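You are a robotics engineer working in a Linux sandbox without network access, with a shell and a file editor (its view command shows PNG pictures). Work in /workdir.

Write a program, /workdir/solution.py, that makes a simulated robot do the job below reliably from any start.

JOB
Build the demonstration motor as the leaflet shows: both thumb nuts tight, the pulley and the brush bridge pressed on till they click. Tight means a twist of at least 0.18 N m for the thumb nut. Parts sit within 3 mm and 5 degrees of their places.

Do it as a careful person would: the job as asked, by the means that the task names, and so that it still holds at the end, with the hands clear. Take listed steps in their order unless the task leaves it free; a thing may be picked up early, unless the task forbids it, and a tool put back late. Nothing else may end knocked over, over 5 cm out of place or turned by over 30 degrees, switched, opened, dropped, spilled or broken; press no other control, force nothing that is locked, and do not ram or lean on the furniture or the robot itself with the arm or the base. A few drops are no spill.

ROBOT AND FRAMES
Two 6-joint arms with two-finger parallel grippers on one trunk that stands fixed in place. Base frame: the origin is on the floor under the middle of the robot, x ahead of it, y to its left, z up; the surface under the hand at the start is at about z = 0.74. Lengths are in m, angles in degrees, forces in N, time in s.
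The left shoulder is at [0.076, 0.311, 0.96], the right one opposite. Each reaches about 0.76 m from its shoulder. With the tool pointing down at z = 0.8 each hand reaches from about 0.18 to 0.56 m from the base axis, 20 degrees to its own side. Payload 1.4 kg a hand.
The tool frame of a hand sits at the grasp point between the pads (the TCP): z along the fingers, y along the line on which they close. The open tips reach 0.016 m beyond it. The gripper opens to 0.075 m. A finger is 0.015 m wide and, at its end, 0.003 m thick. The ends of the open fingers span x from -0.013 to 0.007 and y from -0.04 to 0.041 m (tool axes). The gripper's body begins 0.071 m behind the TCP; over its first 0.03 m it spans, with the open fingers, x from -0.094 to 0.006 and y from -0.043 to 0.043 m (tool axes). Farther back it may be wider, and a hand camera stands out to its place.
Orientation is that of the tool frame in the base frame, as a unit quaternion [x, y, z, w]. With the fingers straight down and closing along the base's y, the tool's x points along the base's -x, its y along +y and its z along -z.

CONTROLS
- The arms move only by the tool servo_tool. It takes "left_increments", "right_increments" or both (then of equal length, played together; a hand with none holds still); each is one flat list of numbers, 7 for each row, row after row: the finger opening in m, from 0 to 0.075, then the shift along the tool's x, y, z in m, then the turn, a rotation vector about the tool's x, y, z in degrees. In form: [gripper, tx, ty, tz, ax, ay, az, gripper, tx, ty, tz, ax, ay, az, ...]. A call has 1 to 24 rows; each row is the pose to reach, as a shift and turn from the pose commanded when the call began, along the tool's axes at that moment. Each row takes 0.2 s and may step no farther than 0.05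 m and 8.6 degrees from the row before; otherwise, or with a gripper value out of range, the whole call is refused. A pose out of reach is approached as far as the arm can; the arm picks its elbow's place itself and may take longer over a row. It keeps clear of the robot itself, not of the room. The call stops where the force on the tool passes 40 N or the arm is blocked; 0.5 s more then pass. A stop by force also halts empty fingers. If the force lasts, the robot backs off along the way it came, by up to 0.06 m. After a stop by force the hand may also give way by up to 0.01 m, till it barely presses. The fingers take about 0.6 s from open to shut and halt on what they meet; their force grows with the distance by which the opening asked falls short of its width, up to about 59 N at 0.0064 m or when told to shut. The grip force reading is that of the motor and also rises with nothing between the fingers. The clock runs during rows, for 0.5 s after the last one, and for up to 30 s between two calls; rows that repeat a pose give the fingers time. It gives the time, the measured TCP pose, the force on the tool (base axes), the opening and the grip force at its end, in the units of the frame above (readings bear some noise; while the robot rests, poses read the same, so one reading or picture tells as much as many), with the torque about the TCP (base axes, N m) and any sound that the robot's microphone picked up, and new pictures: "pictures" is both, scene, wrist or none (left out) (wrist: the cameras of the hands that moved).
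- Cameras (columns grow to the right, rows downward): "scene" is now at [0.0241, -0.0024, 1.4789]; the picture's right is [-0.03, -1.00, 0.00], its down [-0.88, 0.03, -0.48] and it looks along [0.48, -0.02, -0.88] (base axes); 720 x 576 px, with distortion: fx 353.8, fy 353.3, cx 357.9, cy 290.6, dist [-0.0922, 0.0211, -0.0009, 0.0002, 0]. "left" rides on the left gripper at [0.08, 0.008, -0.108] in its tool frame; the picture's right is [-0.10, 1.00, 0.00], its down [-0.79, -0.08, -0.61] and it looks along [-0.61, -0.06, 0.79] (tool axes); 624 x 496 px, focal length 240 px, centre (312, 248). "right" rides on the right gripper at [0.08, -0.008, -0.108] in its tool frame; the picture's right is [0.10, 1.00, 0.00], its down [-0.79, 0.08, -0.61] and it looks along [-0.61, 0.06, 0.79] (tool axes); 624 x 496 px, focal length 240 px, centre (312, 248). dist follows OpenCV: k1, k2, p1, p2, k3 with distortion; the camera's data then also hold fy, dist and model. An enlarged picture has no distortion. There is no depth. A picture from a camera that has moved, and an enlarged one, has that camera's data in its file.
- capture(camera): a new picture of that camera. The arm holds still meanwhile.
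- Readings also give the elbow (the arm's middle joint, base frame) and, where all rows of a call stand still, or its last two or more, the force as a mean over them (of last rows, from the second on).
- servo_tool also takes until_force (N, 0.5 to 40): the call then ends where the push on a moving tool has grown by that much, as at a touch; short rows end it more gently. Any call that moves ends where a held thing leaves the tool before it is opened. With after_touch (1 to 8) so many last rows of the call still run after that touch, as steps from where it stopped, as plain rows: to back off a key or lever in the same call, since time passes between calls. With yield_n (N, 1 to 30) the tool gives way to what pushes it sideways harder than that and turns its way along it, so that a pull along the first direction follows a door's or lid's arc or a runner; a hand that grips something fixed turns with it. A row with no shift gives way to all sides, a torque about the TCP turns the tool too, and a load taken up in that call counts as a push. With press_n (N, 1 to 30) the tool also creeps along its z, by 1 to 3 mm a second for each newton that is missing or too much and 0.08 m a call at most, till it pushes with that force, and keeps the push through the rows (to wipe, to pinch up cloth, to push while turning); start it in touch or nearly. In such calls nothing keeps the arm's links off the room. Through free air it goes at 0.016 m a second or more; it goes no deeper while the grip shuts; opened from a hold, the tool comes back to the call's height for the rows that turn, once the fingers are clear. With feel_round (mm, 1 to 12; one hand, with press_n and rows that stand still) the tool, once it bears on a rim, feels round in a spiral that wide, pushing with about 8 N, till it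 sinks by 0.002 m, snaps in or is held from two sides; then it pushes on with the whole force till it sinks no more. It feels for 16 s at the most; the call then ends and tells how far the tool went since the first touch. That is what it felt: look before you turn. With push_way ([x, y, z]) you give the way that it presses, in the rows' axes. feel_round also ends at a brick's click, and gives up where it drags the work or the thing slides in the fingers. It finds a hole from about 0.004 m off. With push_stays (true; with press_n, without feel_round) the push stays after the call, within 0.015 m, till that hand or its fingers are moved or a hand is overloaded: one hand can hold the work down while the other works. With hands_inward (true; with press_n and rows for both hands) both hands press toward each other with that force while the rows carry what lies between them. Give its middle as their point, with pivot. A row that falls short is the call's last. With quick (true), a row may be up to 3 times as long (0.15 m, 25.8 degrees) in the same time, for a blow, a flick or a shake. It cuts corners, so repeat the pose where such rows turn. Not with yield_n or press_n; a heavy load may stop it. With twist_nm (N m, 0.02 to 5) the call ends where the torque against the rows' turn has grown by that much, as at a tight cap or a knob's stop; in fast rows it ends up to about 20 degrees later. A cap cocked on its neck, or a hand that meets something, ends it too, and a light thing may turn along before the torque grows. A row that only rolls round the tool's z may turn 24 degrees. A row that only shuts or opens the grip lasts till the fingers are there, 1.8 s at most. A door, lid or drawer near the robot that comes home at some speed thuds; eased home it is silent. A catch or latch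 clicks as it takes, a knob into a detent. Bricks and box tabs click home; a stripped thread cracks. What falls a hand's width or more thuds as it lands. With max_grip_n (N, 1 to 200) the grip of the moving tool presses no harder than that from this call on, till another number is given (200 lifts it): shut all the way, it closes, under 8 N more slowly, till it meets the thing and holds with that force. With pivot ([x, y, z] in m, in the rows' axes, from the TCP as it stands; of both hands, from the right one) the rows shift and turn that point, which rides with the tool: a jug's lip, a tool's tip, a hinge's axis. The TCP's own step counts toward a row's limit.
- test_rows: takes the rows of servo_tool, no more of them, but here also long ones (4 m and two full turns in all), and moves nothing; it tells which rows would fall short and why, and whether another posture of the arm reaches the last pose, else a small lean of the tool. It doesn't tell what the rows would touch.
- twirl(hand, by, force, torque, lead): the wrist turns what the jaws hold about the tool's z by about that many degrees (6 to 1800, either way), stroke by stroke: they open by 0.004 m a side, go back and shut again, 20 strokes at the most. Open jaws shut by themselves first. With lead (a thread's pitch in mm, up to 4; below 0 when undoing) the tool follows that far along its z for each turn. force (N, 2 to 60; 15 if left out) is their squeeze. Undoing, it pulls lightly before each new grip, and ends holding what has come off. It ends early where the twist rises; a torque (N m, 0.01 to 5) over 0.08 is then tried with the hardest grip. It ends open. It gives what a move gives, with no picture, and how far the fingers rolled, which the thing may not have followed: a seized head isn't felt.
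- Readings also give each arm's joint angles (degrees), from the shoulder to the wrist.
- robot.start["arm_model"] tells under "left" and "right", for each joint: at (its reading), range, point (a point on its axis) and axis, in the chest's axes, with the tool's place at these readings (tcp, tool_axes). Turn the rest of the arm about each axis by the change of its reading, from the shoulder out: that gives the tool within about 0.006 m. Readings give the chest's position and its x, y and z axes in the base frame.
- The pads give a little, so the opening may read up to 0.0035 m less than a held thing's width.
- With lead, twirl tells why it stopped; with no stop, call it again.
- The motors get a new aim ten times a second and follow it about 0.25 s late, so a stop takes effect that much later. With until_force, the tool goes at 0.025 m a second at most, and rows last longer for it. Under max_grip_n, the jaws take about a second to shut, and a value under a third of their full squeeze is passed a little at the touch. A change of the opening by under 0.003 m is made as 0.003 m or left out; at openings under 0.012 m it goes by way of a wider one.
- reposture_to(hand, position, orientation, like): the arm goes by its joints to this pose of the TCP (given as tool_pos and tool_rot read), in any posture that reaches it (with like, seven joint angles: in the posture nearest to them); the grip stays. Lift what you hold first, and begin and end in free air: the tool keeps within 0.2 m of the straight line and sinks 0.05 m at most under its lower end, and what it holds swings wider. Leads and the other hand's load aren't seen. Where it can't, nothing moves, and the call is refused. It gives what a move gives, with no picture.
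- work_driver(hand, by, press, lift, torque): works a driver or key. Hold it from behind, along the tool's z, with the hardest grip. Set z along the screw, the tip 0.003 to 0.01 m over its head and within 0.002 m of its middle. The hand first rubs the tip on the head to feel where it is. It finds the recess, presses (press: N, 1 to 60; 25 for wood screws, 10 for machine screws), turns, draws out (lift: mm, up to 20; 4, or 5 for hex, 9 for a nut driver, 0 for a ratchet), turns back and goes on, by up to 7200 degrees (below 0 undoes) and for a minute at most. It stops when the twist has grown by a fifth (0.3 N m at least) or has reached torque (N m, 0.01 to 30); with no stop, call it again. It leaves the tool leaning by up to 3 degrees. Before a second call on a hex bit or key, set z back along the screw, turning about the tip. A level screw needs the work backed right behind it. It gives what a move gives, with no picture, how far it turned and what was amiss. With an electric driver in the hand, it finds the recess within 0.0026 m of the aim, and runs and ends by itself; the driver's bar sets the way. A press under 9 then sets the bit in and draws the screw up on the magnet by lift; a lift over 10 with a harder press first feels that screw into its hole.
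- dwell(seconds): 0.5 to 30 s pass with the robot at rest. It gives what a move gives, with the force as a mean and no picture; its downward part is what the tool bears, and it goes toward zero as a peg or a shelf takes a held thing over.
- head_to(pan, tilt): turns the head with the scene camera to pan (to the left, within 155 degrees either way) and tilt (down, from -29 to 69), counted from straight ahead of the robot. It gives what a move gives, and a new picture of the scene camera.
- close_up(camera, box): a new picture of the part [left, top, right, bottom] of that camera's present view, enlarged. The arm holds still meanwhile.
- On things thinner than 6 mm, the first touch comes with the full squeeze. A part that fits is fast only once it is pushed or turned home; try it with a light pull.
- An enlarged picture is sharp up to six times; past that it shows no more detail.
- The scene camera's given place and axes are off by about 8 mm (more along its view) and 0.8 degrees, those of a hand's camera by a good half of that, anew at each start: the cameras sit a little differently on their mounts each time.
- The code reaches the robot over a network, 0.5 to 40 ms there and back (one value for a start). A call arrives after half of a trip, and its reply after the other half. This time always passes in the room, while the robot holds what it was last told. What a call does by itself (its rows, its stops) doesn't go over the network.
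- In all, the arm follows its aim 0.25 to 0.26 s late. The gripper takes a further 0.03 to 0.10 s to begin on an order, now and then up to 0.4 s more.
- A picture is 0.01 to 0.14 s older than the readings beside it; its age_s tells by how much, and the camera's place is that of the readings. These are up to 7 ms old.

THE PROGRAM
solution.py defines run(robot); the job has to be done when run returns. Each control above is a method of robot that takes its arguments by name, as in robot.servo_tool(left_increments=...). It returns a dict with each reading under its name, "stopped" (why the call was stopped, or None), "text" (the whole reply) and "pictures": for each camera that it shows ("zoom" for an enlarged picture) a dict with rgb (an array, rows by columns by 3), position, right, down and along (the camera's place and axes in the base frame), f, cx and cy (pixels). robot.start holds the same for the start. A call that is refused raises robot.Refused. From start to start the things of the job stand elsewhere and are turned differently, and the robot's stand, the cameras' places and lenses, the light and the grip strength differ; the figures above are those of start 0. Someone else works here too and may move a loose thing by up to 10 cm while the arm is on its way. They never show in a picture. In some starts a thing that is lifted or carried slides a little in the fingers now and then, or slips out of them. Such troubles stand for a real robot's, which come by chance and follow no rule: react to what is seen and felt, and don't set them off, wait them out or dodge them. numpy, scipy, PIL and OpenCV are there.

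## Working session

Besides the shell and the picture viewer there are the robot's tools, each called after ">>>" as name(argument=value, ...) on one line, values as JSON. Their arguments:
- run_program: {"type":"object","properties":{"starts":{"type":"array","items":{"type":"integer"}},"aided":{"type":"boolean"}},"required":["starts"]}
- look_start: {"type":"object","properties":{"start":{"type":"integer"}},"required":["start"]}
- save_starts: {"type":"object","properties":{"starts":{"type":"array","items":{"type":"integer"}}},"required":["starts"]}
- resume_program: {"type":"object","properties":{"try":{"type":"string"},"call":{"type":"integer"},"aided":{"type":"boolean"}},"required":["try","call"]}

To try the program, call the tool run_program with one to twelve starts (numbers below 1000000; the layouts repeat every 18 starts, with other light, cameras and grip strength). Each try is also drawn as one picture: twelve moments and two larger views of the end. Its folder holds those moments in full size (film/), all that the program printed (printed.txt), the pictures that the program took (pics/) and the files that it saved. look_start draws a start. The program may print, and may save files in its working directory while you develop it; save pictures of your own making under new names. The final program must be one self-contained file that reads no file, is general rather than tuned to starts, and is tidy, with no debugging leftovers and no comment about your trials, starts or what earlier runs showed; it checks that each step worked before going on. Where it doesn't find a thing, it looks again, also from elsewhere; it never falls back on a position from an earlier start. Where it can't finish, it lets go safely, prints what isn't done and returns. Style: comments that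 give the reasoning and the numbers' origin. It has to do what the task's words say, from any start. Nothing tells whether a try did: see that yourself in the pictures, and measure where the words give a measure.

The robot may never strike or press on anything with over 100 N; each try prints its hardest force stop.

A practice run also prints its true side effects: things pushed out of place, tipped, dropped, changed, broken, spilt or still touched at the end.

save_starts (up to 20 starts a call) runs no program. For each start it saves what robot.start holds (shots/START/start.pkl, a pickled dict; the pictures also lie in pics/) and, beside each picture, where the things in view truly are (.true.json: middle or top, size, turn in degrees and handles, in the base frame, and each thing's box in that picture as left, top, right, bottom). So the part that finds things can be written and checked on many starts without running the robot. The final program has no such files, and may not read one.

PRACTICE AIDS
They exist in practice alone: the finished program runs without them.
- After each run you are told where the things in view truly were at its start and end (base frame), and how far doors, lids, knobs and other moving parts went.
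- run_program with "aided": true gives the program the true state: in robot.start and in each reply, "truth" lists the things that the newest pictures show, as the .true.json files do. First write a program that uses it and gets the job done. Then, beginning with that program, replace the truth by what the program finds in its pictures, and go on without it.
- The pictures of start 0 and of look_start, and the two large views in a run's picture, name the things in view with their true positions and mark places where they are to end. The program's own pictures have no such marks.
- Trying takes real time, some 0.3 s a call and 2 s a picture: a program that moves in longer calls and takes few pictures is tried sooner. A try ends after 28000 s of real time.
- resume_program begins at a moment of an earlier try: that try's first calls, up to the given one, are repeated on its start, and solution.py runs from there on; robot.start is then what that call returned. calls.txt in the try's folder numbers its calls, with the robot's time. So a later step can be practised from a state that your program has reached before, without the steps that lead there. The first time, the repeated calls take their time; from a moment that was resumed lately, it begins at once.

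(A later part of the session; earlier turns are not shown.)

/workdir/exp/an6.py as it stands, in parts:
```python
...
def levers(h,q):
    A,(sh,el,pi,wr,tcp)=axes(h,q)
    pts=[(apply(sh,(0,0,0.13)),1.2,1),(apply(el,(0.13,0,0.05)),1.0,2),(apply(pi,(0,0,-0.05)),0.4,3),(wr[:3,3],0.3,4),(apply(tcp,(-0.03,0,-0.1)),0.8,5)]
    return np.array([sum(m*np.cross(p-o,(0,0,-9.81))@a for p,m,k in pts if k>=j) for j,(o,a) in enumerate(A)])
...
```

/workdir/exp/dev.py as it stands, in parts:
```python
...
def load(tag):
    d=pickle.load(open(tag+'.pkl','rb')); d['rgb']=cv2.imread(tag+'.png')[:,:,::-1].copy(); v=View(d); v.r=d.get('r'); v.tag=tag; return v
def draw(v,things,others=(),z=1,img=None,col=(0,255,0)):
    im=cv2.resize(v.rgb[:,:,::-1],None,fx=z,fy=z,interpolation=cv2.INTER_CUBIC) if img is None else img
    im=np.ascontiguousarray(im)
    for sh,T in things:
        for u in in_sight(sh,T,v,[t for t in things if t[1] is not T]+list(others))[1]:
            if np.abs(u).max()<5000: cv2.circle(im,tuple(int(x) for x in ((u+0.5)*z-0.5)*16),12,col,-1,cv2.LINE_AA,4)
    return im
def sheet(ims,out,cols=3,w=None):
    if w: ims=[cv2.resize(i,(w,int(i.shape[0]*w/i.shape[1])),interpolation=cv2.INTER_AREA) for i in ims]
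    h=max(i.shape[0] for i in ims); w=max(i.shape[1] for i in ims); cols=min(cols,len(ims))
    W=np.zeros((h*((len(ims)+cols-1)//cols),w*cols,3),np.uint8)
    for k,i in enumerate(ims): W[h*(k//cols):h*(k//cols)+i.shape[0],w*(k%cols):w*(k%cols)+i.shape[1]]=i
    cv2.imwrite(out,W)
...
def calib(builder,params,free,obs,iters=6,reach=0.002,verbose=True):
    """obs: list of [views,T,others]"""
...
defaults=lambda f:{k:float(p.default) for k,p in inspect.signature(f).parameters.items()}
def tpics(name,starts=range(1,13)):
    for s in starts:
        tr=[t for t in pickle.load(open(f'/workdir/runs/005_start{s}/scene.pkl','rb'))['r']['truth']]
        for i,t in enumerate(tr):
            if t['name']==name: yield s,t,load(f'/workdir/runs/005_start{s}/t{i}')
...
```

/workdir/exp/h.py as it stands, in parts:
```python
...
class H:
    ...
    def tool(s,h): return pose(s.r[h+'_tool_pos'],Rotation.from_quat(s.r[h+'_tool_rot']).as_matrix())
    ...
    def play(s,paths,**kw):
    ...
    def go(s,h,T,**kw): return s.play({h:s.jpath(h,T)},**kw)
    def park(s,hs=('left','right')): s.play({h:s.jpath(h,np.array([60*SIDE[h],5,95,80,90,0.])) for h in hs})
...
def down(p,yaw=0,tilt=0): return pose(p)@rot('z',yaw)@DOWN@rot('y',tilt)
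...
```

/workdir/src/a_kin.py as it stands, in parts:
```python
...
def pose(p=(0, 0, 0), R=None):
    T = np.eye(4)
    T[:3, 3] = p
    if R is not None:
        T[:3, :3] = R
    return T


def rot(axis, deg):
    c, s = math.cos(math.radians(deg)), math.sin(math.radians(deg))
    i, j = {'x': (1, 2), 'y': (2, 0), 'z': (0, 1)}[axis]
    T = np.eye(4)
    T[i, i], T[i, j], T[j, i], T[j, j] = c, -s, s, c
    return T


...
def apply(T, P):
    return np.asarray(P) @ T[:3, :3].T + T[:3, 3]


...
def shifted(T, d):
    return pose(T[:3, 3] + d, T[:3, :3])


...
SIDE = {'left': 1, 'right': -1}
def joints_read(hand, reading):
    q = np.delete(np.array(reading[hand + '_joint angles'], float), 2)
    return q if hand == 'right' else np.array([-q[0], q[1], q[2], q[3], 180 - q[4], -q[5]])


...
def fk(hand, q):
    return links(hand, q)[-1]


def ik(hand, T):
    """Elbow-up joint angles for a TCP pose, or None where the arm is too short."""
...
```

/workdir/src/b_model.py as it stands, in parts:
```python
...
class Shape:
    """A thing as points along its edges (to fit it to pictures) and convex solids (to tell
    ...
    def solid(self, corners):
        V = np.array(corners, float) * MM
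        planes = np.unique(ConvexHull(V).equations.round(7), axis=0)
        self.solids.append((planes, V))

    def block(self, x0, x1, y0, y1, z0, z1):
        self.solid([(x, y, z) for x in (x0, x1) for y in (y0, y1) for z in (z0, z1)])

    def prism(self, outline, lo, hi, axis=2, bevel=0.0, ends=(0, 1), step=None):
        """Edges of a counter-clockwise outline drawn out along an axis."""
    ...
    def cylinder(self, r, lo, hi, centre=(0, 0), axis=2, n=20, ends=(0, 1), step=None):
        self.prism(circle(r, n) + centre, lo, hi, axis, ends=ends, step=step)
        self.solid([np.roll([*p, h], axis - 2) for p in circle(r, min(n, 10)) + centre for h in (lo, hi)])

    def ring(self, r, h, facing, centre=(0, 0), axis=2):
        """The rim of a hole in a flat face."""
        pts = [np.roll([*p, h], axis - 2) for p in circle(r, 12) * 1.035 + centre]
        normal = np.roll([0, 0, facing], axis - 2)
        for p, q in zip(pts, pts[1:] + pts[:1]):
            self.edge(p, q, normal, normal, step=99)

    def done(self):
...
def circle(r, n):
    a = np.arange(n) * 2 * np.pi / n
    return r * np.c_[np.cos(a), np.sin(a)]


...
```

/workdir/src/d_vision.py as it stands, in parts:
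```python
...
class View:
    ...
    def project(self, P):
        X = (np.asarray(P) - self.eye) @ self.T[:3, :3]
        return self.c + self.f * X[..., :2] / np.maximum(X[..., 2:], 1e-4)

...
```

View /tmp/a.png

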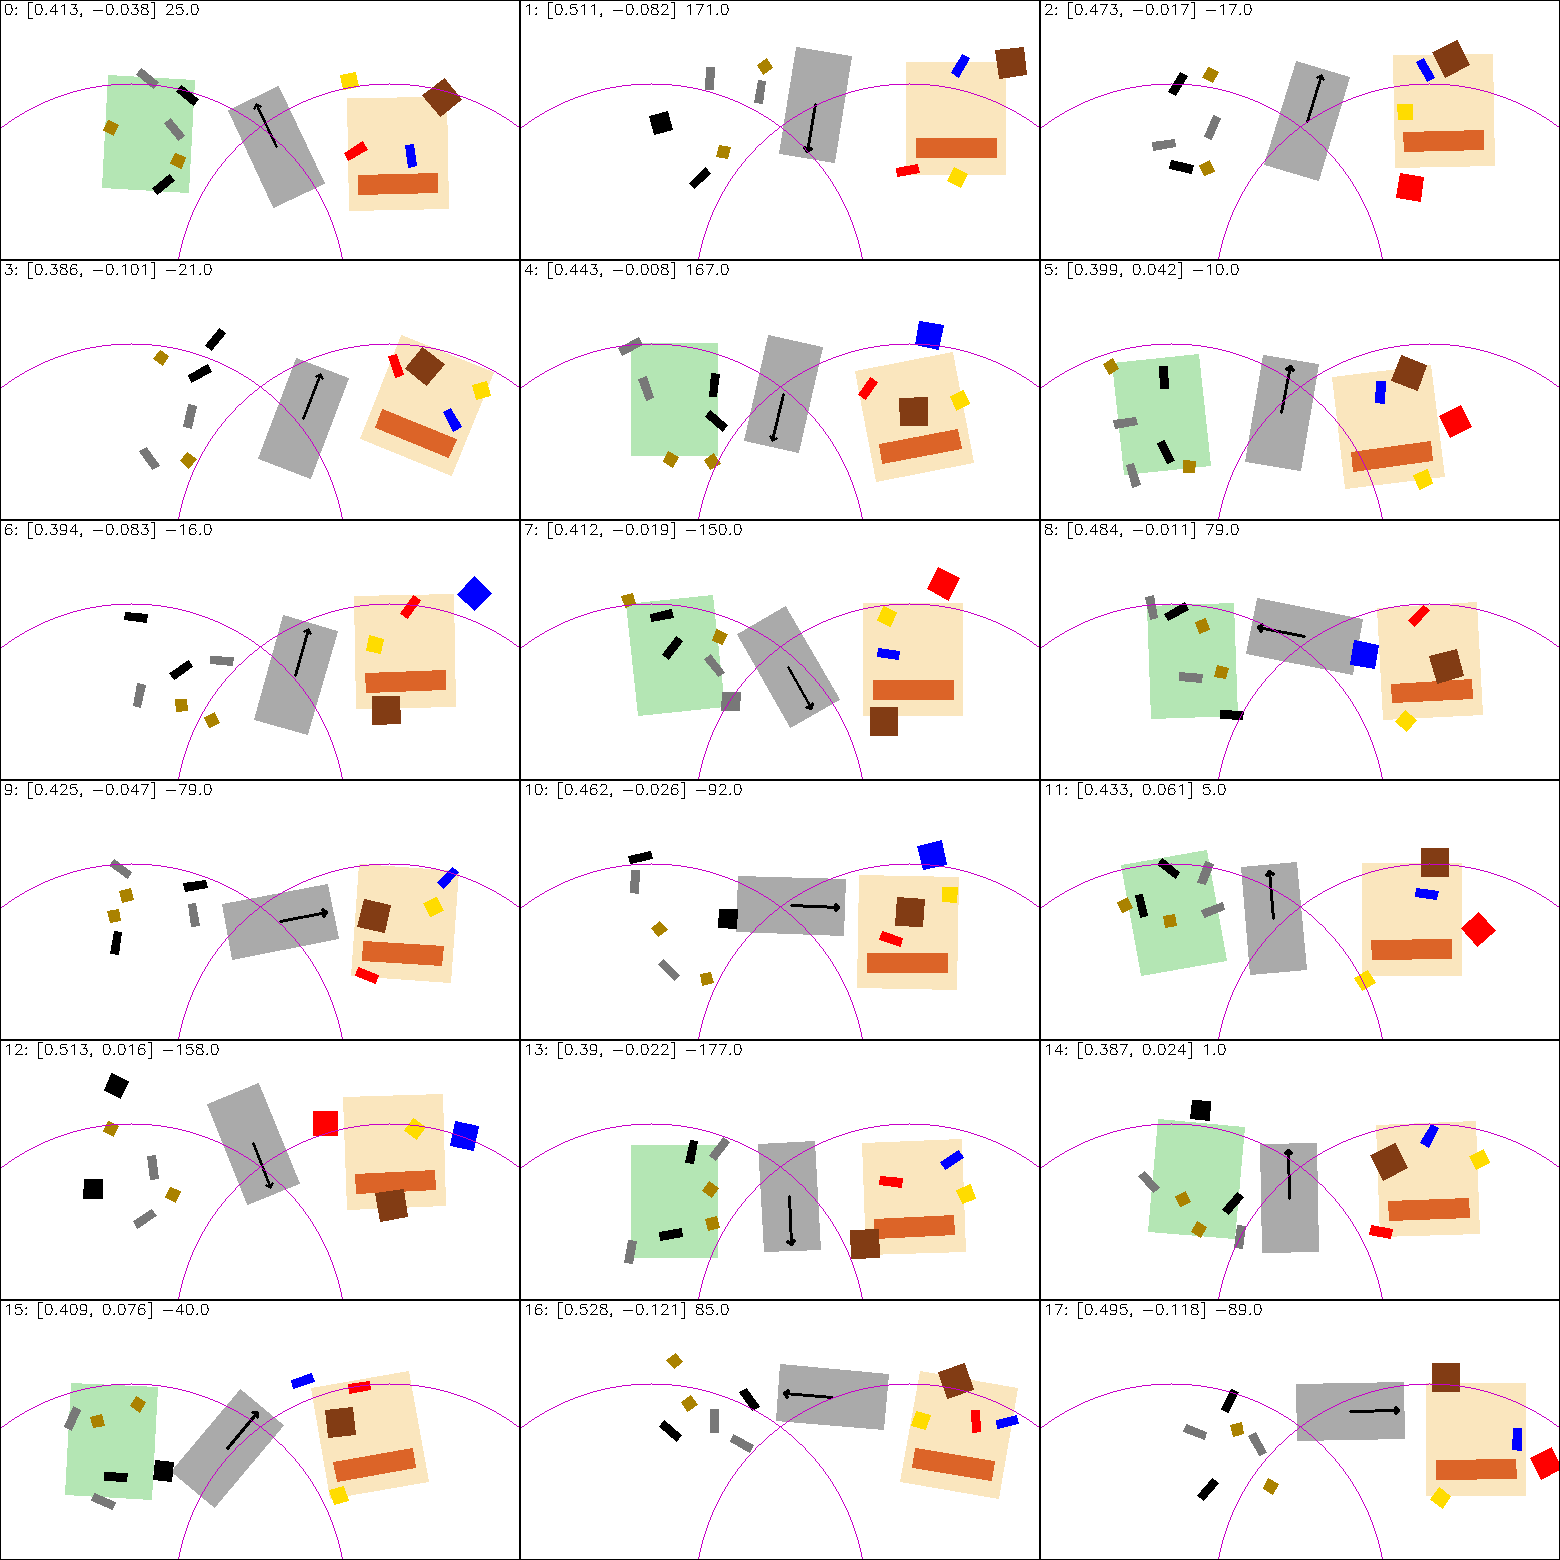

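```bash
cd /workdir
cat > exp/e6.py <<'EOF'
def run(robot):
    b=H(robot); b.park(); out=[]
    for h,p in (('right',(0.36,-0.12,0.92)),('left',(0.36,0.16,0.92))):
        b.go(h,down(p,-30*SIDE[h]))
    q0={h:ik(h,b.cmd[h]) for h in SIDE}
    step=np.array([0.08,0.08,0.1,0.2,0.2,0.25]); rng=np.random.default_rng(0)
    seq=[k*step for k in list(range(0,16))+list(range(14,-16,-1))+list(range(-14,16))]
    seq+=[rng.uniform(-12,12,6)*step for i in range(40)]
    for d in seq:
        b.play({h:[fk(h,q0[h]+d)] for h in SIDE})
        out.append([np.r_[d,ik(h,b.tool(h))-q0[h],joints_read(h,b.r)-q0[h],b.r[h+'_ft_force']] for h in SIDE])
    np.save('fr.npy',np.array(out))
EOF
cat src/a_kin.py exp/h.py exp/e6.py > solution.py
```

```text
(no output)
```

>>> run_program(starts=[0,1])

```text
start 0: the program crashed; ended at 67 s after 80 calls; force stops 0; side effects: none; picture: runs/008_start0/film.png
truly, at the start (base frame, m): motor base middle [0.413, -0.038, 0.785], turned 25.0 degrees; bearing post middle [0.325, 0.225, 0.773], turned 40.0 degrees; bearing bar middle [0.572, 0.262, 0.752], turned 141.0 degrees; bearing post middle [0.532, 0.169, 0.773], turned 141.0 degrees; bearing bar middle [0.453, 0.199, 0.752], turned -51.0 degrees; armature middle [0.327, -0.321, 0.776], turned 1.0 degrees; red magnet middle [0.403, -0.223, 0.781], turned -59.0 degrees; blue magnet middle [0.392, -0.351, 0.781], turned 8.0 degrees; thumb nut middle [0.457, 0.347, 0.753], turned 64.0 degrees; thumb nut middle [0.381, 0.19, 0.753], turned -25.0 degrees; pulley middle [0.566, -0.208, 0.747], turned 11.0 degrees; brush bridge middle [0.528, -0.424, 0.752], turned -51.0 degrees; armature board middle [0.397, -0.32, 0.759], turned -89.0 degrees; bearing board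 middle [0.443, 0.26, 0.743], turned -93.0 degrees
truly, at the end (base frame, m): motor base middle [0.413, -0.038, 0.785], turned 25.0 degrees; bearing post middle [0.325, 0.225, 0.773], turned 40.0 degrees; bearing post middle [0.532, 0.169, 0.773], turned 141.0 degrees; bearing bar middle [0.453, 0.199, 0.752], turned -51.0 degrees; armature middle [0.327, -0.321, 0.776], turned 1.0 degrees; red magnet middle [0.403, -0.223, 0.781], turned -59.0 degrees; blue magnet middle [0.392, -0.351, 0.781], turned 8.0 degrees; thumb nut middle [0.457, 0.347, 0.753], turned 64.0 degrees; thumb nut middle [0.381, 0.19, 0.753], turned -25.0 degrees; pulley middle [0.566, -0.208, 0.747], turned 11.0 degrees; brush bridge middle [0.528, -0.424, 0.752], turned -51.0 degrees; bearing board middle [0.443, 0.26, 0.743], turned -93.0 degrees; armature board middle [0.397, -0.32, 0.759], turned -89.0 degrees; motor leaflet middle [0.759, -0.1, 0.873], turned -87.0 degrees
Traceback (most recent call last):
  File "solution.py", line 199, in run
    b.play({h:[fk(h,q0[h]+d)] for h in SIDE})
    ~~~~~~^^^^^^^^^^^^^^^^^^^^^^^^^^^^^^^^^^^
  File "solution.py", line 153, in play
    s.r=s.robot.servo_tool(**a,**kw)
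        ~~~~~~~~~~~~~~~~~~^^^^^^^^^^
Refused: row 1 steps farther than a row can; nothing moved

start 1: the program crashed; ended at 66 s after 80 calls; force stops 0; side effects: none; picture: runs/008_start1/film.png
truly, at the start (base frame, m): motor base middle [0.511, -0.082, 0.785], turned 171.0 degrees; bearing post middle [0.34, 0.186, 0.767], turned -136.0 degrees; bearing bar middle [0.541, 0.046, 0.752], turned 80.0 degrees; bearing post middle [0.468, 0.277, 0.749], turned 105.0 degrees; bearing bar middle [0.572, 0.163, 0.752], turned 87.0 degrees; armature middle [0.41, -0.41, 0.776], turned 0.0 degrees; red magnet middle [0.358, -0.297, 0.781], turned 101.0 degrees; blue magnet middle [0.602, -0.42, 0.781], turned 148.0 degrees; thumb nut middle [0.6, 0.035, 0.75], turned 35.0 degrees; thumb nut middle [0.401, 0.132, 0.753], turned 76.0 degrees; pulley middle [0.342, -0.413, 0.752], turned -28.0 degrees; brush bridge middle [0.609, -0.538, 0.752], turned -82.0 degrees; bearing board middle [0.515, 0.142, 0.743], turned -88.0 degrees; armature board middle [0.48, -0.41, 0.759], turned -90.0 degrees
truly, at the end (base frame, m): motor base middle [0.511, -0.082, 0.785], turned 171.0 degrees; bearing post middle [0.34, 0.186, 0.767], turned -136.0 degrees; bearing bar middle [0.541, 0.046, 0.752], turned 80.0 degrees; bearing post middle [0.468, 0.277, 0.749], turned 105.0 degrees; bearing bar middle [0.572, 0.163, 0.752], turned 87.0 degrees; armature middle [0.41, -0.41, 0.776], turned 0.0 degrees; red magnet middle [0.358, -0.297, 0.781], turned 101.0 degrees; blue magnet middle [0.602, -0.42, 0.781], turned 148.0 degrees; thumb nut middle [0.6, 0.035, 0.75], turned 35.0 degrees; thumb nut middle [0.401, 0.132, 0.753], turned 76.0 degrees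; brush bridge middle [0.609, -0.538, 0.752], turned -82.0 degrees; bearing board middle [0.515, 0.142, 0.743], turned -88.0 degrees; armature board middle [0.48, -0.41, 0.759], turned -90.0 degrees
Traceback (most recent call last):
  File "solution.py", line 199, in run
    b.play({h:[fk(h,q0[h]+d)] for h in SIDE})
    ~~~~~~^^^^^^^^^^^^^^^^^^^^^^^^^^^^^^^^^^^
  File "solution.py", line 153, in play
    s.r=s.robot.servo_tool(**a,**kw)
        ~~~~~~~~~~~~~~~~~~^^^^^^^^^^
Refused: row 1 steps farther than a row can; nothing moved
```

```bash
cd /workdir; tail -2 runs/008_start0/calls.txt | cut -c1-300; sed -i 's/rng.uniform(-12,12,6)\*step for i in range(40)/rng.uniform(-7,7,6)*step for i in range(50)/' exp/e6.py; cat src/a_kin.py exp/h.py exp/e6.py > solution.py
```

```text
78 66.2 s servo_tool
79 67.0 s servo_tool
```

>>> run_program(starts=[0,1])

```text
start 0: the program ran to its end; ended at 104 s after 129 calls; force stops 0; side effects: none; picture: runs/009_start0/film.png
truly, at the start (base frame, m): motor base middle [0.413, -0.038, 0.785], turned 25.0 degrees; bearing post middle [0.325, 0.225, 0.773], turned 40.0 degrees; bearing bar middle [0.572, 0.262, 0.752], turned 141.0 degrees; bearing post middle [0.532, 0.169, 0.773], turned 141.0 degrees; bearing bar middle [0.453, 0.199, 0.752], turned -51.0 degrees; armature middle [0.327, -0.321, 0.776], turned 1.0 degrees; red magnet middle [0.403, -0.223, 0.781], turned -59.0 degrees; blue magnet middle [0.392, -0.351, 0.781], turned 8.0 degrees; thumb nut middle [0.457, 0.347, 0.753], turned 64.0 degrees; thumb nut middle [0.381, 0.19, 0.753], turned -25.0 degrees; pulley middle [0.566, -0.208, 0.747], turned 11.0 degrees; brush bridge middle [0.528, -0.424, 0.752], turned -51.0 degrees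; armature board middle [0.397, -0.32, 0.759], turned -89.0 degrees; bearing board middle [0.443, 0.26, 0.743], turned -93.0 degrees
truly, at the end (base frame, m): motor base middle [0.413, -0.038, 0.785], turned 25.0 degrees; bearing post middle [0.325, 0.225, 0.773], turned 40.0 degrees; bearing post middle [0.532, 0.169, 0.773], turned 141.0 degrees; bearing bar middle [0.453, 0.199, 0.752], turned -51.0 degrees; armature middle [0.327, -0.321, 0.776], turned 1.0 degrees; red magnet middle [0.403, -0.223, 0.781], turned -59.0 degrees; blue magnet middle [0.392, -0.351, 0.781], turned 8.0 degrees; thumb nut middle [0.457, 0.347, 0.753], turned 64.0 degrees; thumb nut middle [0.381, 0.19, 0.753], turned -25.0 degrees; pulley middle [0.566, -0.208, 0.747], turned 11.0 degrees; brush bridge middle [0.528, -0.424, 0.752], turned -51.0 degrees; bearing board middle [0.443, 0.26, 0.743], turned -93.0 degrees; armature board middle [0.397, -0.32, 0.759], turned -89.0 degrees; motor leaflet middle [0.759, -0.1, 0.873], turned -87.0 degrees

start 1: the program ran to its end; ended at 102 s after 129 calls; force stops 0; side effects: none; picture: runs/009_start1/film.png
truly, at the start (base frame, m): motor base middle [0.511, -0.082, 0.785], turned 171.0 degrees; bearing post middle [0.34, 0.186, 0.767], turned -136.0 degrees; bearing bar middle [0.541, 0.046, 0.752], turned 80.0 degrees; bearing post middle [0.468, 0.277, 0.749], turned 105.0 degrees; bearing bar middle [0.572, 0.163, 0.752], turned 87.0 degrees; armature middle [0.41, -0.41, 0.776], turned 0.0 degrees; red magnet middle [0.358, -0.297, 0.781], turned 101.0 degrees; blue magnet middle [0.602, -0.42, 0.781], turned 148.0 degrees; thumb nut middle [0.6, 0.035, 0.75], turned 35.0 degrees; thumb nut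 middle [0.401, 0.132, 0.753], turned 76.0 degrees; pulley middle [0.342, -0.413, 0.752], turned -28.0 degrees; brush bridge middle [0.609, -0.538, 0.752], turned -82.0 degrees; bearing board middle [0.515, 0.142, 0.743], turned -88.0 degrees; armature board middle [0.48, -0.41, 0.759], turned -90.0 degrees
truly, at the end (base frame, m): motor base middle [0.511, -0.082, 0.785], turned 171.0 degrees; bearing post middle [0.34, 0.186, 0.767], turned -136.0 degrees; bearing bar middle [0.541, 0.046, 0.752], turned 80.0 degrees; bearing post middle [0.468, 0.277, 0.749], turned 105.0 degrees; bearing bar middle [0.572, 0.163, 0.752], turned 87.0 degrees; armature middle [0.41, -0.41, 0.776], turned 0.0 degrees; red magnet middle [0.358, -0.297, 0.781], turned 101.0 degrees; blue magnet middle [0.602, -0.42, 0.781], turned 148.0 degrees; thumb nut middle [0.6, 0.035, 0.75], turned 35.0 degrees; thumb nut middle [0.401, 0.132, 0.753], turned 76.0 degrees; brush bridge middle [0.609, -0.538, 0.752], turned -82.0 degrees; bearing board middle [0.515, 0.142, 0.743], turned -88.0 degrees; armature board middle [0.48, -0.41, 0.759], turned -90.0 degrees; motor leaflet middle [0.808, -0.14, 0.873], turned -98.0 degrees
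```

```bash
cd /workdir; cat > exp/an9.py <<'EOF'
import numpy as np, matplotlib; matplotlib.use('Agg'); import matplotlib.pyplot as plt
f,ax=plt.subplots(4,6,figsize=(16,9))
for s in (0,1):
    A=np.load(f'runs/009_start{s}/fr.npy')
    for k in (0,1):
        for j in range(6):
            a=ax[2*s+k,j]; a.plot(A[:76,k,j],A[:76,k,6+j],'.-',ms=3); a.plot(A[76:,k,j],A[76:,k,6+j],'r.',ms=3); a.plot(A[:,k,j],A[:,k,j],'k',lw=.5); a.grid()
plt.tight_layout(); plt.savefig('/tmp/a.png',dpi=90)
EOF
python3 exp/an9.py
```

```text
Traceback (most recent call last):
  File "/workdir/exp/an9.py", line 1, in <module>
    import numpy as np, matplotlib; matplotlib.use('Agg'); import matplotlib.pyplot as plt
    ^^^^^^^^^^^^^^^^^^^^^^^^^^^^^^
ModuleNotFoundError: No module named 'matplotlib'
```

```bash
cd /workdir; cat > exp/plot.py <<'EOF'
import numpy as np, cv2
def panel(series,w=260,h=220,title='',grid=None):
    im=np.full((h,w,3),255,np.uint8); X=np.concatenate([s[0] for s in series]); Y=np.concatenate([s[1] for s in series])
    x0,x1,y0,y1=X.min(),X.max()+1e-9,Y.min(),Y.max()+1e-9
    P=lambda x,y:np.c_[5+(np.asarray(x)-x0)/(x1-x0)*(w-10),h-5-(np.asarray(y)-y0)/(y1-y0)*(h-22)].astype(np.int32)
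    for x,y,col,line in series:
        p=P(x,y)
        if line: cv2.polylines(im,[p],False,col,1,cv2.LINE_AA)
        if line!=1:
            for u in p: cv2.circle(im,tuple(map(int,u)),2,col,-1)
    cv2.putText(im,f'{title} x {x0:.3g}..{x1:.3g} y {y0:.3g}..{y1:.3g}',(2,11),0,0.36,(0,0,0),1); cv2.rectangle(im,(0,0),(w-1,h-1),(0,0,0),1); return im
def grid(ims,cols,out='/tmp/a.png'):
    ims=ims+[ims[0]*0]*(-len(ims)%cols); cv2.imwrite(out,np.vstack([np.hstack(ims[i:i+cols]) for i in range(0,len(ims),cols)]))
EOF
cat > exp/an9.py <<'EOF'
exec(open('/workdir/exp/plot.py').read()); ims=[]
for s in (0,1):
    A=np.load(f'runs/009_start{s}/fr.npy')
    for k in (0,1):
        for j in range(6):
            ims.append(panel([(A[:,k,j],A[:,k,j],(0,0,0),1),(A[:76,k,j],A[:76,k,6+j],(200,0,0),2),(A[76:,k,j],A[76:,k,6+j],(0,0,255),0)],title=f'q{j+1}'))
grid(ims,6)
EOF
python3 exp/an9.py
```

```text
(no output)
```

View /tmp/a.png

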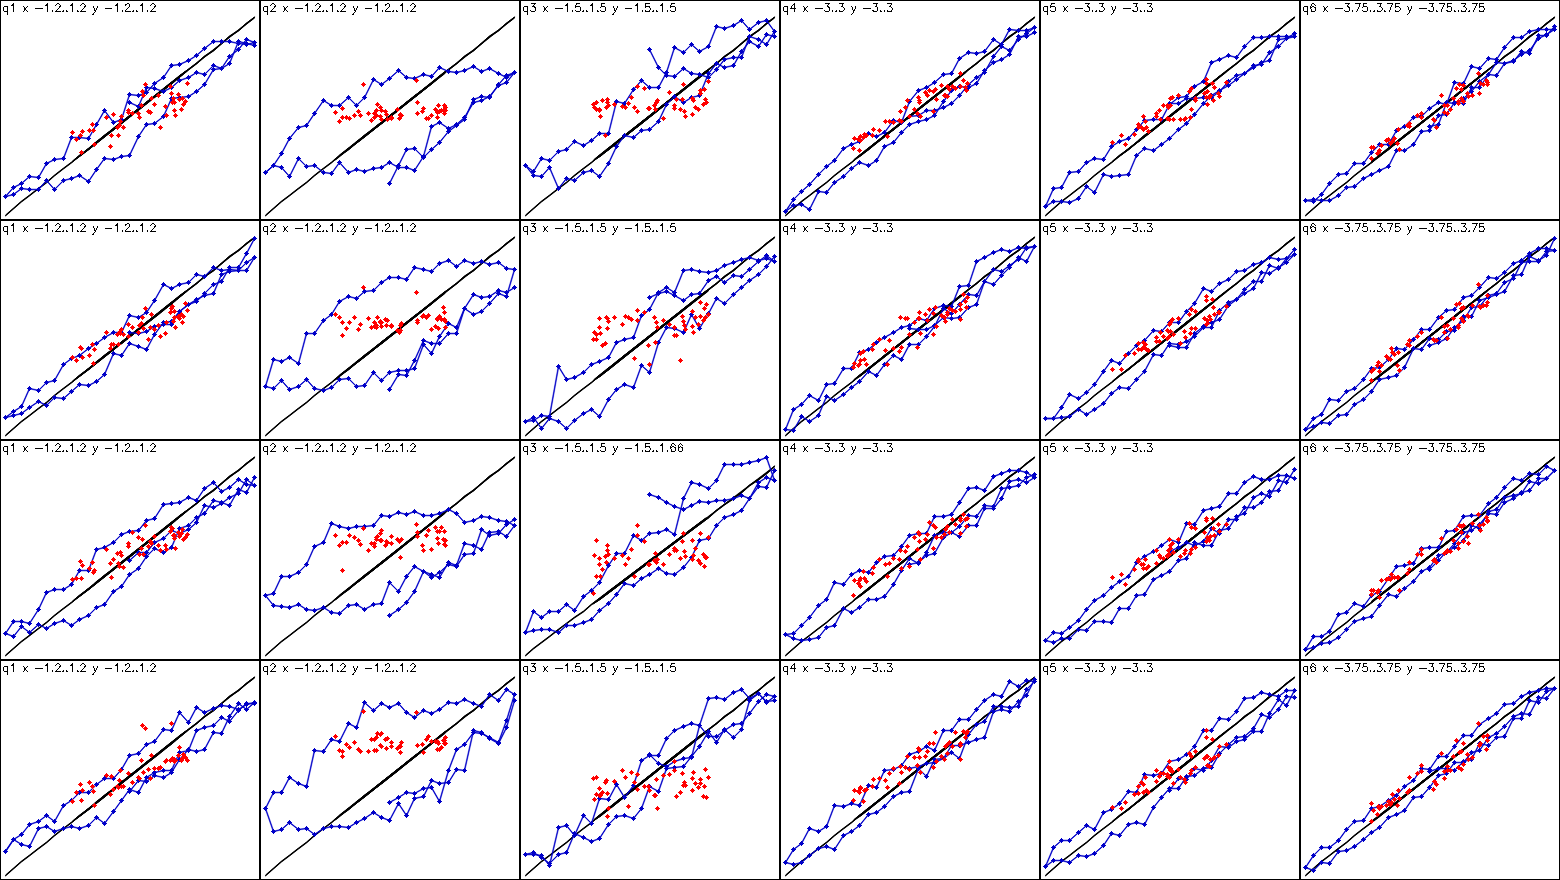

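```bash
cd /workdir; cat > exp/an9b.py <<'EOF'
exec(open('/workdir/exp/dev.py').read()); np.set_printoptions(precision=2)
A=np.load(f'runs/009_start0/fr.npy')
for i in list(range(8,36)): print(i,A[i,1,:6],A[i,1,6:12],A[i,1,12:18],A[i,1,18:])
print((A[:,:,6:12]-A[:,:,12:18]).std(0),(A[:,:,6:12]-A[:,:,12:18]).mean(0))
EOF
python3 exp/an9b.py
```

```text
8 [0.64 0.64 0.8  1.6  1.6  2.  ] [0.44 0.02 0.9  0.97 1.1  1.61] [0.44 0.04 0.9  0.95 1.1  1.54] [ 0.4 -0.9  0.8]
9 [0.72 0.72 0.9  1.8  1.8  2.25] [0.5  0.33 0.81 1.65 1.3  2.04] [0.44 0.34 0.8  1.65 1.3  2.04] [-1.7 -0.5 -0.5]
10 [0.8 0.8 1.  2.  2.  2.5] [0.51 0.26 0.91 1.55 1.44 2.17] [0.54 0.24 0.9  1.65 1.4  2.04] [ 0.4 -0.5  0.5]
11 [0.88 0.88 1.1  2.2  2.2  2.75] [0.74 0.29 0.9  1.82 1.93 2.78] [0.74 0.34 0.9  1.85 1.9  2.74] [-1.6 -0.1  0.3]
12 [0.96 0.96 1.2  2.4  2.4  3.  ] [0.78 0.4  1.01 2.08 1.9  2.82] [0.74 0.34 1.1  2.05 1.9  2.74] [0.8 1.1 0. ]
13 [1.04 1.04 1.3  2.6  2.6  3.25] [0.79 0.52 1.13 2.39 2.09 2.82] [0.74 0.44 1.1  2.35 2.   2.74] [ 0.8 -0.2  0.2]
14 [1.12 1.12 1.4  2.8  2.8  3.5 ] [0.8  0.47 1.22 2.27 2.22 3.19] [0.74 0.44 1.2  2.35 2.2  3.14] [ 1.8 -0.5  0.6]
15 [1.2  1.2  1.5  3.   3.   3.75] [0.95 0.81 1.12 2.72 2.47 3.26] [0.94 0.74 1.2  2.65 2.4  3.24] [ 0.1 -1.1  0.6]
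16 [1.12 1.12 1.4  2.8  2.8  3.5 ] [0.89 0.82 1.17 2.64 2.36 3.31] [0.94 0.74 1.2  2.65 2.3  3.24] [1.2 0.1 0.4]
17 [1.04 1.04 1.3  2.6  2.6  3.25] [0.79 0.89 1.15 2.69 2.33 3.32] [0.84 0.84 1.1  2.65 2.3  3.24] [ 0.1  1.1 -0.4]
18 [0.96 0.96 1.2  2.4  2.4  3.  ] [0.81 0.87 1.19 2.56 2.37 3.11] [0.84 0.84 1.1  2.65 2.3  3.04] [0.4 0.5 1.1]
19 [0.88 0.88 1.1  2.2  2.2  2.75] [0.79 0.9  1.15 2.63 2.24 2.84] [0.74 0.84 1.1  2.65 2.2  2.84] [-1.2 -1.   0.2]
20 [0.8 0.8 1.  2.  2.  2.5] [0.83 0.88 1.12 2.54 2.17 2.76] [0.84 0.84 1.1  2.55 2.3  2.74] [-0.6 -0.8 -0.1]
21 [0.72 0.72 0.9  1.8  1.8  2.25] [0.72 0.92 1.06 2.37 2.   2.41] [0.74 0.84 1.1  2.35 2.1  2.44] [-0.8 -0.3 -0.6]
22 [0.64 0.64 0.8  1.6  1.6  2.  ] [0.74 0.85 0.99 2.25 1.97 2.18] [0.74 0.84 1.   2.35 2.   2.24] [-1.2 -0.4 -0.3]
23 [0.56 0.56 0.7  1.4  1.4  1.75] [0.64 0.91 0.96 1.54 1.7  2.21] [0.64 0.84 1.   1.55 1.7  2.24] [-0.8  0.2 -1.1]
24 [0.48 0.48 0.6  1.2  1.2  1.5 ] [0.62 0.88 0.98 1.51 1.6  1.82] [0.64 0.84 1.   1.55 1.6  1.84] [-0.4  0.3 -1.3]
25 [0.4  0.4  0.5  1.   1.   1.25] [0.57 0.78 1.01 0.89 1.34 1.53] [0.64 0.84 0.9  0.95 1.4  1.44] [ 0.4  0.5 -0.5]
26 [0.32 0.32 0.4  0.8  0.8  1.  ] [0.62 0.8  0.99 0.93 1.45 1.44] [0.64 0.84 0.9  1.05 1.4  1.44] [-0.2  0.  -0.3]
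27 [0.24 0.24 0.3  0.6  0.6  0.75] [0.43 0.83 0.66 0.84 0.98 1.02] [0.44 0.84 0.6  0.85 1.   1.04] [-1.1 -1.  -0.3]
28 [0.16 0.16 0.2  0.4  0.4  0.5 ] [0.28 0.68 0.74 0.48 0.75 0.97] [0.24 0.74 0.6  0.55 0.7  1.04] [ 1.   1.  -1.3]
29 [0.08 0.08 0.1  0.2  0.2  0.25] [0.23 0.71 0.66 0.54 0.4  0.69] [0.24 0.74 0.6  0.55 0.5  0.64] [ 0.   0.  -1.1]
30 [0. 0. 0. 0. 0. 0.] [0.24 0.7  0.41 0.32 0.42 0.23] [0.24 0.64 0.5  0.25 0.5  0.24] [ 0.4  0.1 -0.9]
31 [-0.08 -0.08 -0.1  -0.2  -0.2  -0.25] [0.04 0.65 0.31 0.27 0.12 0.25] [0.04 0.64 0.3  0.25 0.2  0.24] [ 0.6 -1.  -0.7]
32 [-0.16 -0.16 -0.2  -0.4  -0.4  -0.5 ] [ 0.04  0.55 -0.02  0.12  0.17 -0.12] [ 0.04  0.44  0.1  -0.05  0.2  -0.16] [ 0.4 -0.2 -0.4]
33 [-0.24 -0.24 -0.3  -0.6  -0.6  -0.75] [-0.02  0.53 -0.06 -0.04 -0.12 -0.51] [ 0.04  0.44  0.1  -0.15 -0.1  -0.46] [ 0.6  0.2 -1. ]
34 [-0.32 -0.32 -0.4  -0.8  -0.8  -1.  ] [-0.09  0.46 -0.11 -0.19 -0.28 -0.47] [-0.16  0.44 -0.1  -0.15 -0.3  -0.46] [-0.8 -0.4 -0.4]
35 [-0.4  -0.4  -0.5  -1.   -1.   -1.25] [-0.16  0.48 -0.33 -0.41 -0.52 -0.9 ] [-0.16  0.44 -0.2  -0.55 -0.5  -0.86] [0.6 0.2 0.2]
[[0.04 0.06 0.07 0.06 0.05 0.05]
 [0.04 0.06 0.08 0.08 0.05 0.06]] [[ 0.    0.01  0.   -0.01 -0.01 -0.01]
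 [ 0.    0.   -0.   -0.01 -0.    0.  ]]
```

```bash
cd /workdir
cat > exp/g6.py <<'EOF'
exec(open('/workdir/exp/dev.py').read())
ims=[load('runs/004_start0/arma0').rgb[:,:,::-1],load('runs/004_start0/arma-60').rgb[:,:,::-1]]
ims=[cv2.resize(i,(780,620),interpolation=cv2.INTER_CUBIC) for i in ims]
a=np.hstack(ims); a=(255*(a/255.)**0.7).astype(np.uint8)
b=[]
for s,t,v in tpics('brush bridge'):
    c=v.project(t['centre']); b.append(cv2.resize(cv2.getRectSubPix(np.ascontiguousarray(v.rgb[:,:,::-1]),(260,260),tuple(map(float,c))),(260,260)))
b=np.vstack([np.hstack(b[:6]),np.hstack(b[6:12])]); b=(255*(b/255.)**0.7).astype(np.uint8)
cv2.imwrite('/tmp/a.png',np.vstack([a,b]))
EOF
python3 exp/g6.py
```

```text
(no output)
```

View /tmp/a.png

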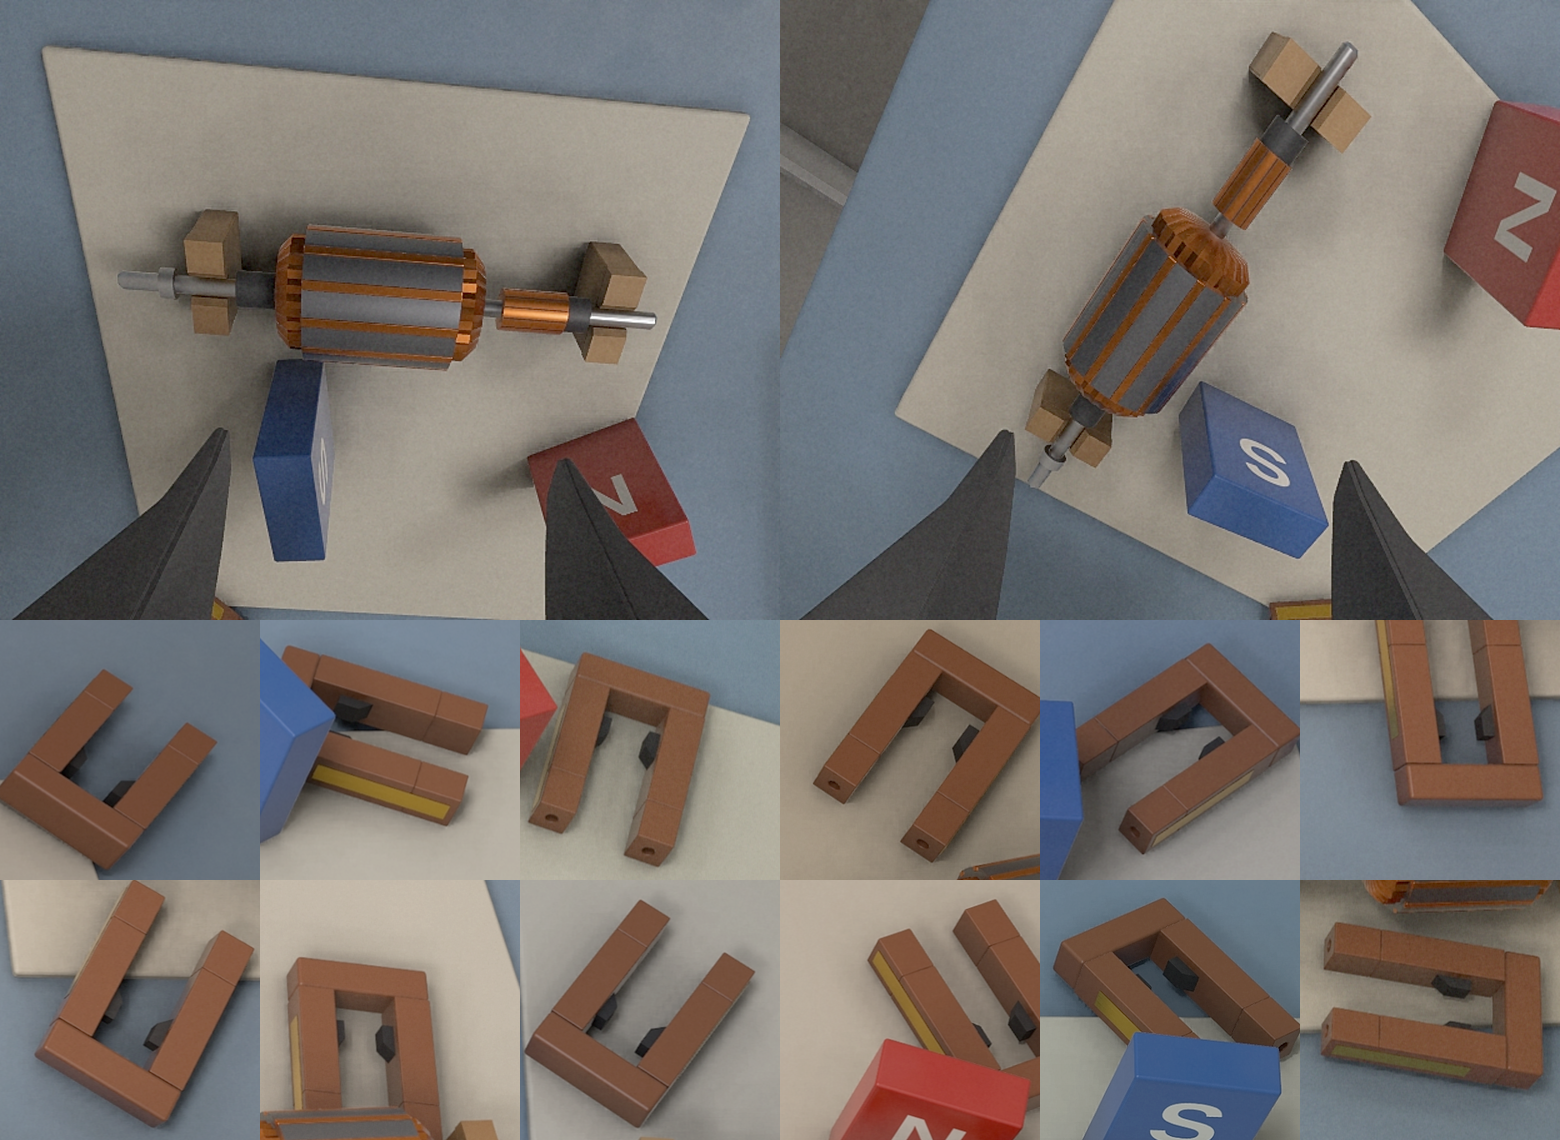

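```bash
cd /workdir; cat > exp/g7.py <<'EOF'
exec(open('/workdir/exp/dev.py').read())
def arma(x0=-84,r=3,s0=-60.5,s1=-53,sr=6,c1=-30,cr=7.3,w0=-22,wr=10,w1=-17,wr1=19,d0=-13,d1=37,dr=22,s2=46,k0=81,k1=86,kr=5):
    s=Shape(2); c=lambda r,a,b,**k:s.cylinder(r,a,b,axis=0,**k)
    c(r,x0,s0,ends=(0,)); c(sr,s0,s1,ends=(0,)); c(cr,s1,c1); c(r,c1,w0,ends=()); c(dr,d0,d1,n=36); c(sr,s2,-s0,ends=(1,)); c(r,-s0,k0,ends=()); c(kr,k0,k1); c(r,k1,x0+185,ends=(1,))
    for e0,e1,a in ((w0,w1,d0),(24-w0,24-w1,d1)):
        s.solid([(x,*p) for x,rr in((e0,wr),(e1,wr1),(a,wr1)) for p in circle(rr,10)])
    return s.done()
def bridge(w=26,t=8,h=80,li=12,top=66,hr=2.4,hy=19,by=7,b0=46,b1=56,bt=4):
    s=Shape(2.5)
    s.prism([(-w,0),(-li,0),(-li,top),(li,top),(li,0),(w,0),(w,h),(-w,h)],-t,t,axis=0)
    s.block(-t,t,-w,w,top,h)
    for k in (-1,1): s.block(-t,t,k*li,k*w,0,top+1); s.ring(hr,0,-1,(0,k*hy)); s.block(-bt,bt,k*by,k*li,b0,b1)
    return s.done()
if __name__=='__main__':
  ims=[]; R='/workdir/runs/004_start0/'; sh=arma(); obs=[]
  T0=pose((0.327,-0.321,0.776))@rot('z',-89)@pose((-0.0085,0,0))
  cands=[(load(R+n),T0,0) for n in('arma0','arma-60')]+[(v,pose(t['centre'])@rot('z',t['yaw']-90)@pose((-0.0085,0,0)),1) for s,t,v in tpics('armature')]
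  for v,T0,sc in cands:
    pr=(0.01,0.01,0.01,1,1,3) if sc else (0.01,0.01,0.01,4,4,4)
    F=max((fit(sh,shifted(T0,v.T[:3,:3]@(dx,dy,0)),[v],reach=0.006,prior=(T0,pr)) for dx in (-0.012,0,0.012) for dy in (-0.012,0,0.012)),key=lambda F:F.support)
    print('%.2f'%F.support,end=' ')
    if F.support>0.35: obs.append([[v],F.T,[],(T0,pr)])
  p=defaults(arma); p=calib(arma,p,[k for k in p if k not in('w0','wr','w1','wr1')],obs,iters=8); sh=arma(**p)
  for o in obs[:4]: ims.append(draw(o[0][0],[(sh,o[1])],z=1.25 if o[0][0].rgb.shape[1]<700 else 1.08)[100:500,:770])
  sh=bridge(); obs=[]
  for s,t,v in tpics('brush bridge'):
    best=None
    for a in (0,180):
        T0=pose(t['centre'])@rot('z',t['yaw']+a)@rot('y',90)@pose((0,0,-0.04)); pr=(0.01,0.01,0.01,4,4,4)
        for dx in (-0.012,0,0.012):
          for dy in (-0.012,0,0.012):
            F=fit(sh,shifted(T0,v.T[:3,:3]@(dx,dy,0)),[v],reach=0.006,prior=(T0,pr))
            if best is None or F.support>best[0].support: best=F,T0
    print('%.2f'%best[0].support,end=' ')
    if best[0].support>0.55: obs.append([[v],best[0].T,[],(best[1],pr)])
  p=defaults(bridge); p=calib(bridge,p,['w','t','li','top','hr','hy'],obs,iters=8); sh=bridge(**p); b=[]
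  for o in obs[:4]:
    v=o[0][0]; im=draw(v,[(sh,o[1])],z=1.5); c=v.project(apply(o[1],(0,0,0.04)))*1.5; b.append(cv2.getRectSubPix(im,(385,400),tuple(map(float,c))))
  sheet(ims+[np.hstack(b[:2]),np.hstack(b[2:])],'/tmp/a.png',2)
EOF
time python3 exp/g7.py
```

```text
0.80 0.81 0.44 0.44 0.75 0.81 0.78 0.48 0.76 0.68 0.81 0.41 0.49 0.79 7 sup 0.72 x0=-84.95 r=2.91 s0=-60.81 s1=-52.59 sr=5.97 c1=-30.31 cr=6.83 d0=-13.21 d1=37.37 dr=22.27 s2=46.00 k0=81.72 k1=86.72 kr=4.95
0.17 0.26 0.22 0.18 0.22 0.79 0.20 0.23 0.21 0.20 0.23 0.28 7 sup 0.87 w=24.92 t=9.79 li=11.65 top=66.72 hr=2.40 hy=19.00Traceback (most recent call last):
  File "/workdir/exp/g7.py", line 39, in <module>
    sheet(ims+[np.hstack(b[:2]),np.hstack(b[2:])],'/tmp/a.png',2)
                                ~~~~~~~~~^^^^^^^
    return _nx.concatenate(arrs, 1, dtype=dtype, casting=casting)
           ~~~~~~~~~~~~~~~^^^^^^^^^^^^^^^^^^^^^^^^^^^^^^^^^^^^^^^
ValueError: need at least one array to concatenate

real	0m19.889s
user	0m19.835s
sys	0m0.189s
```

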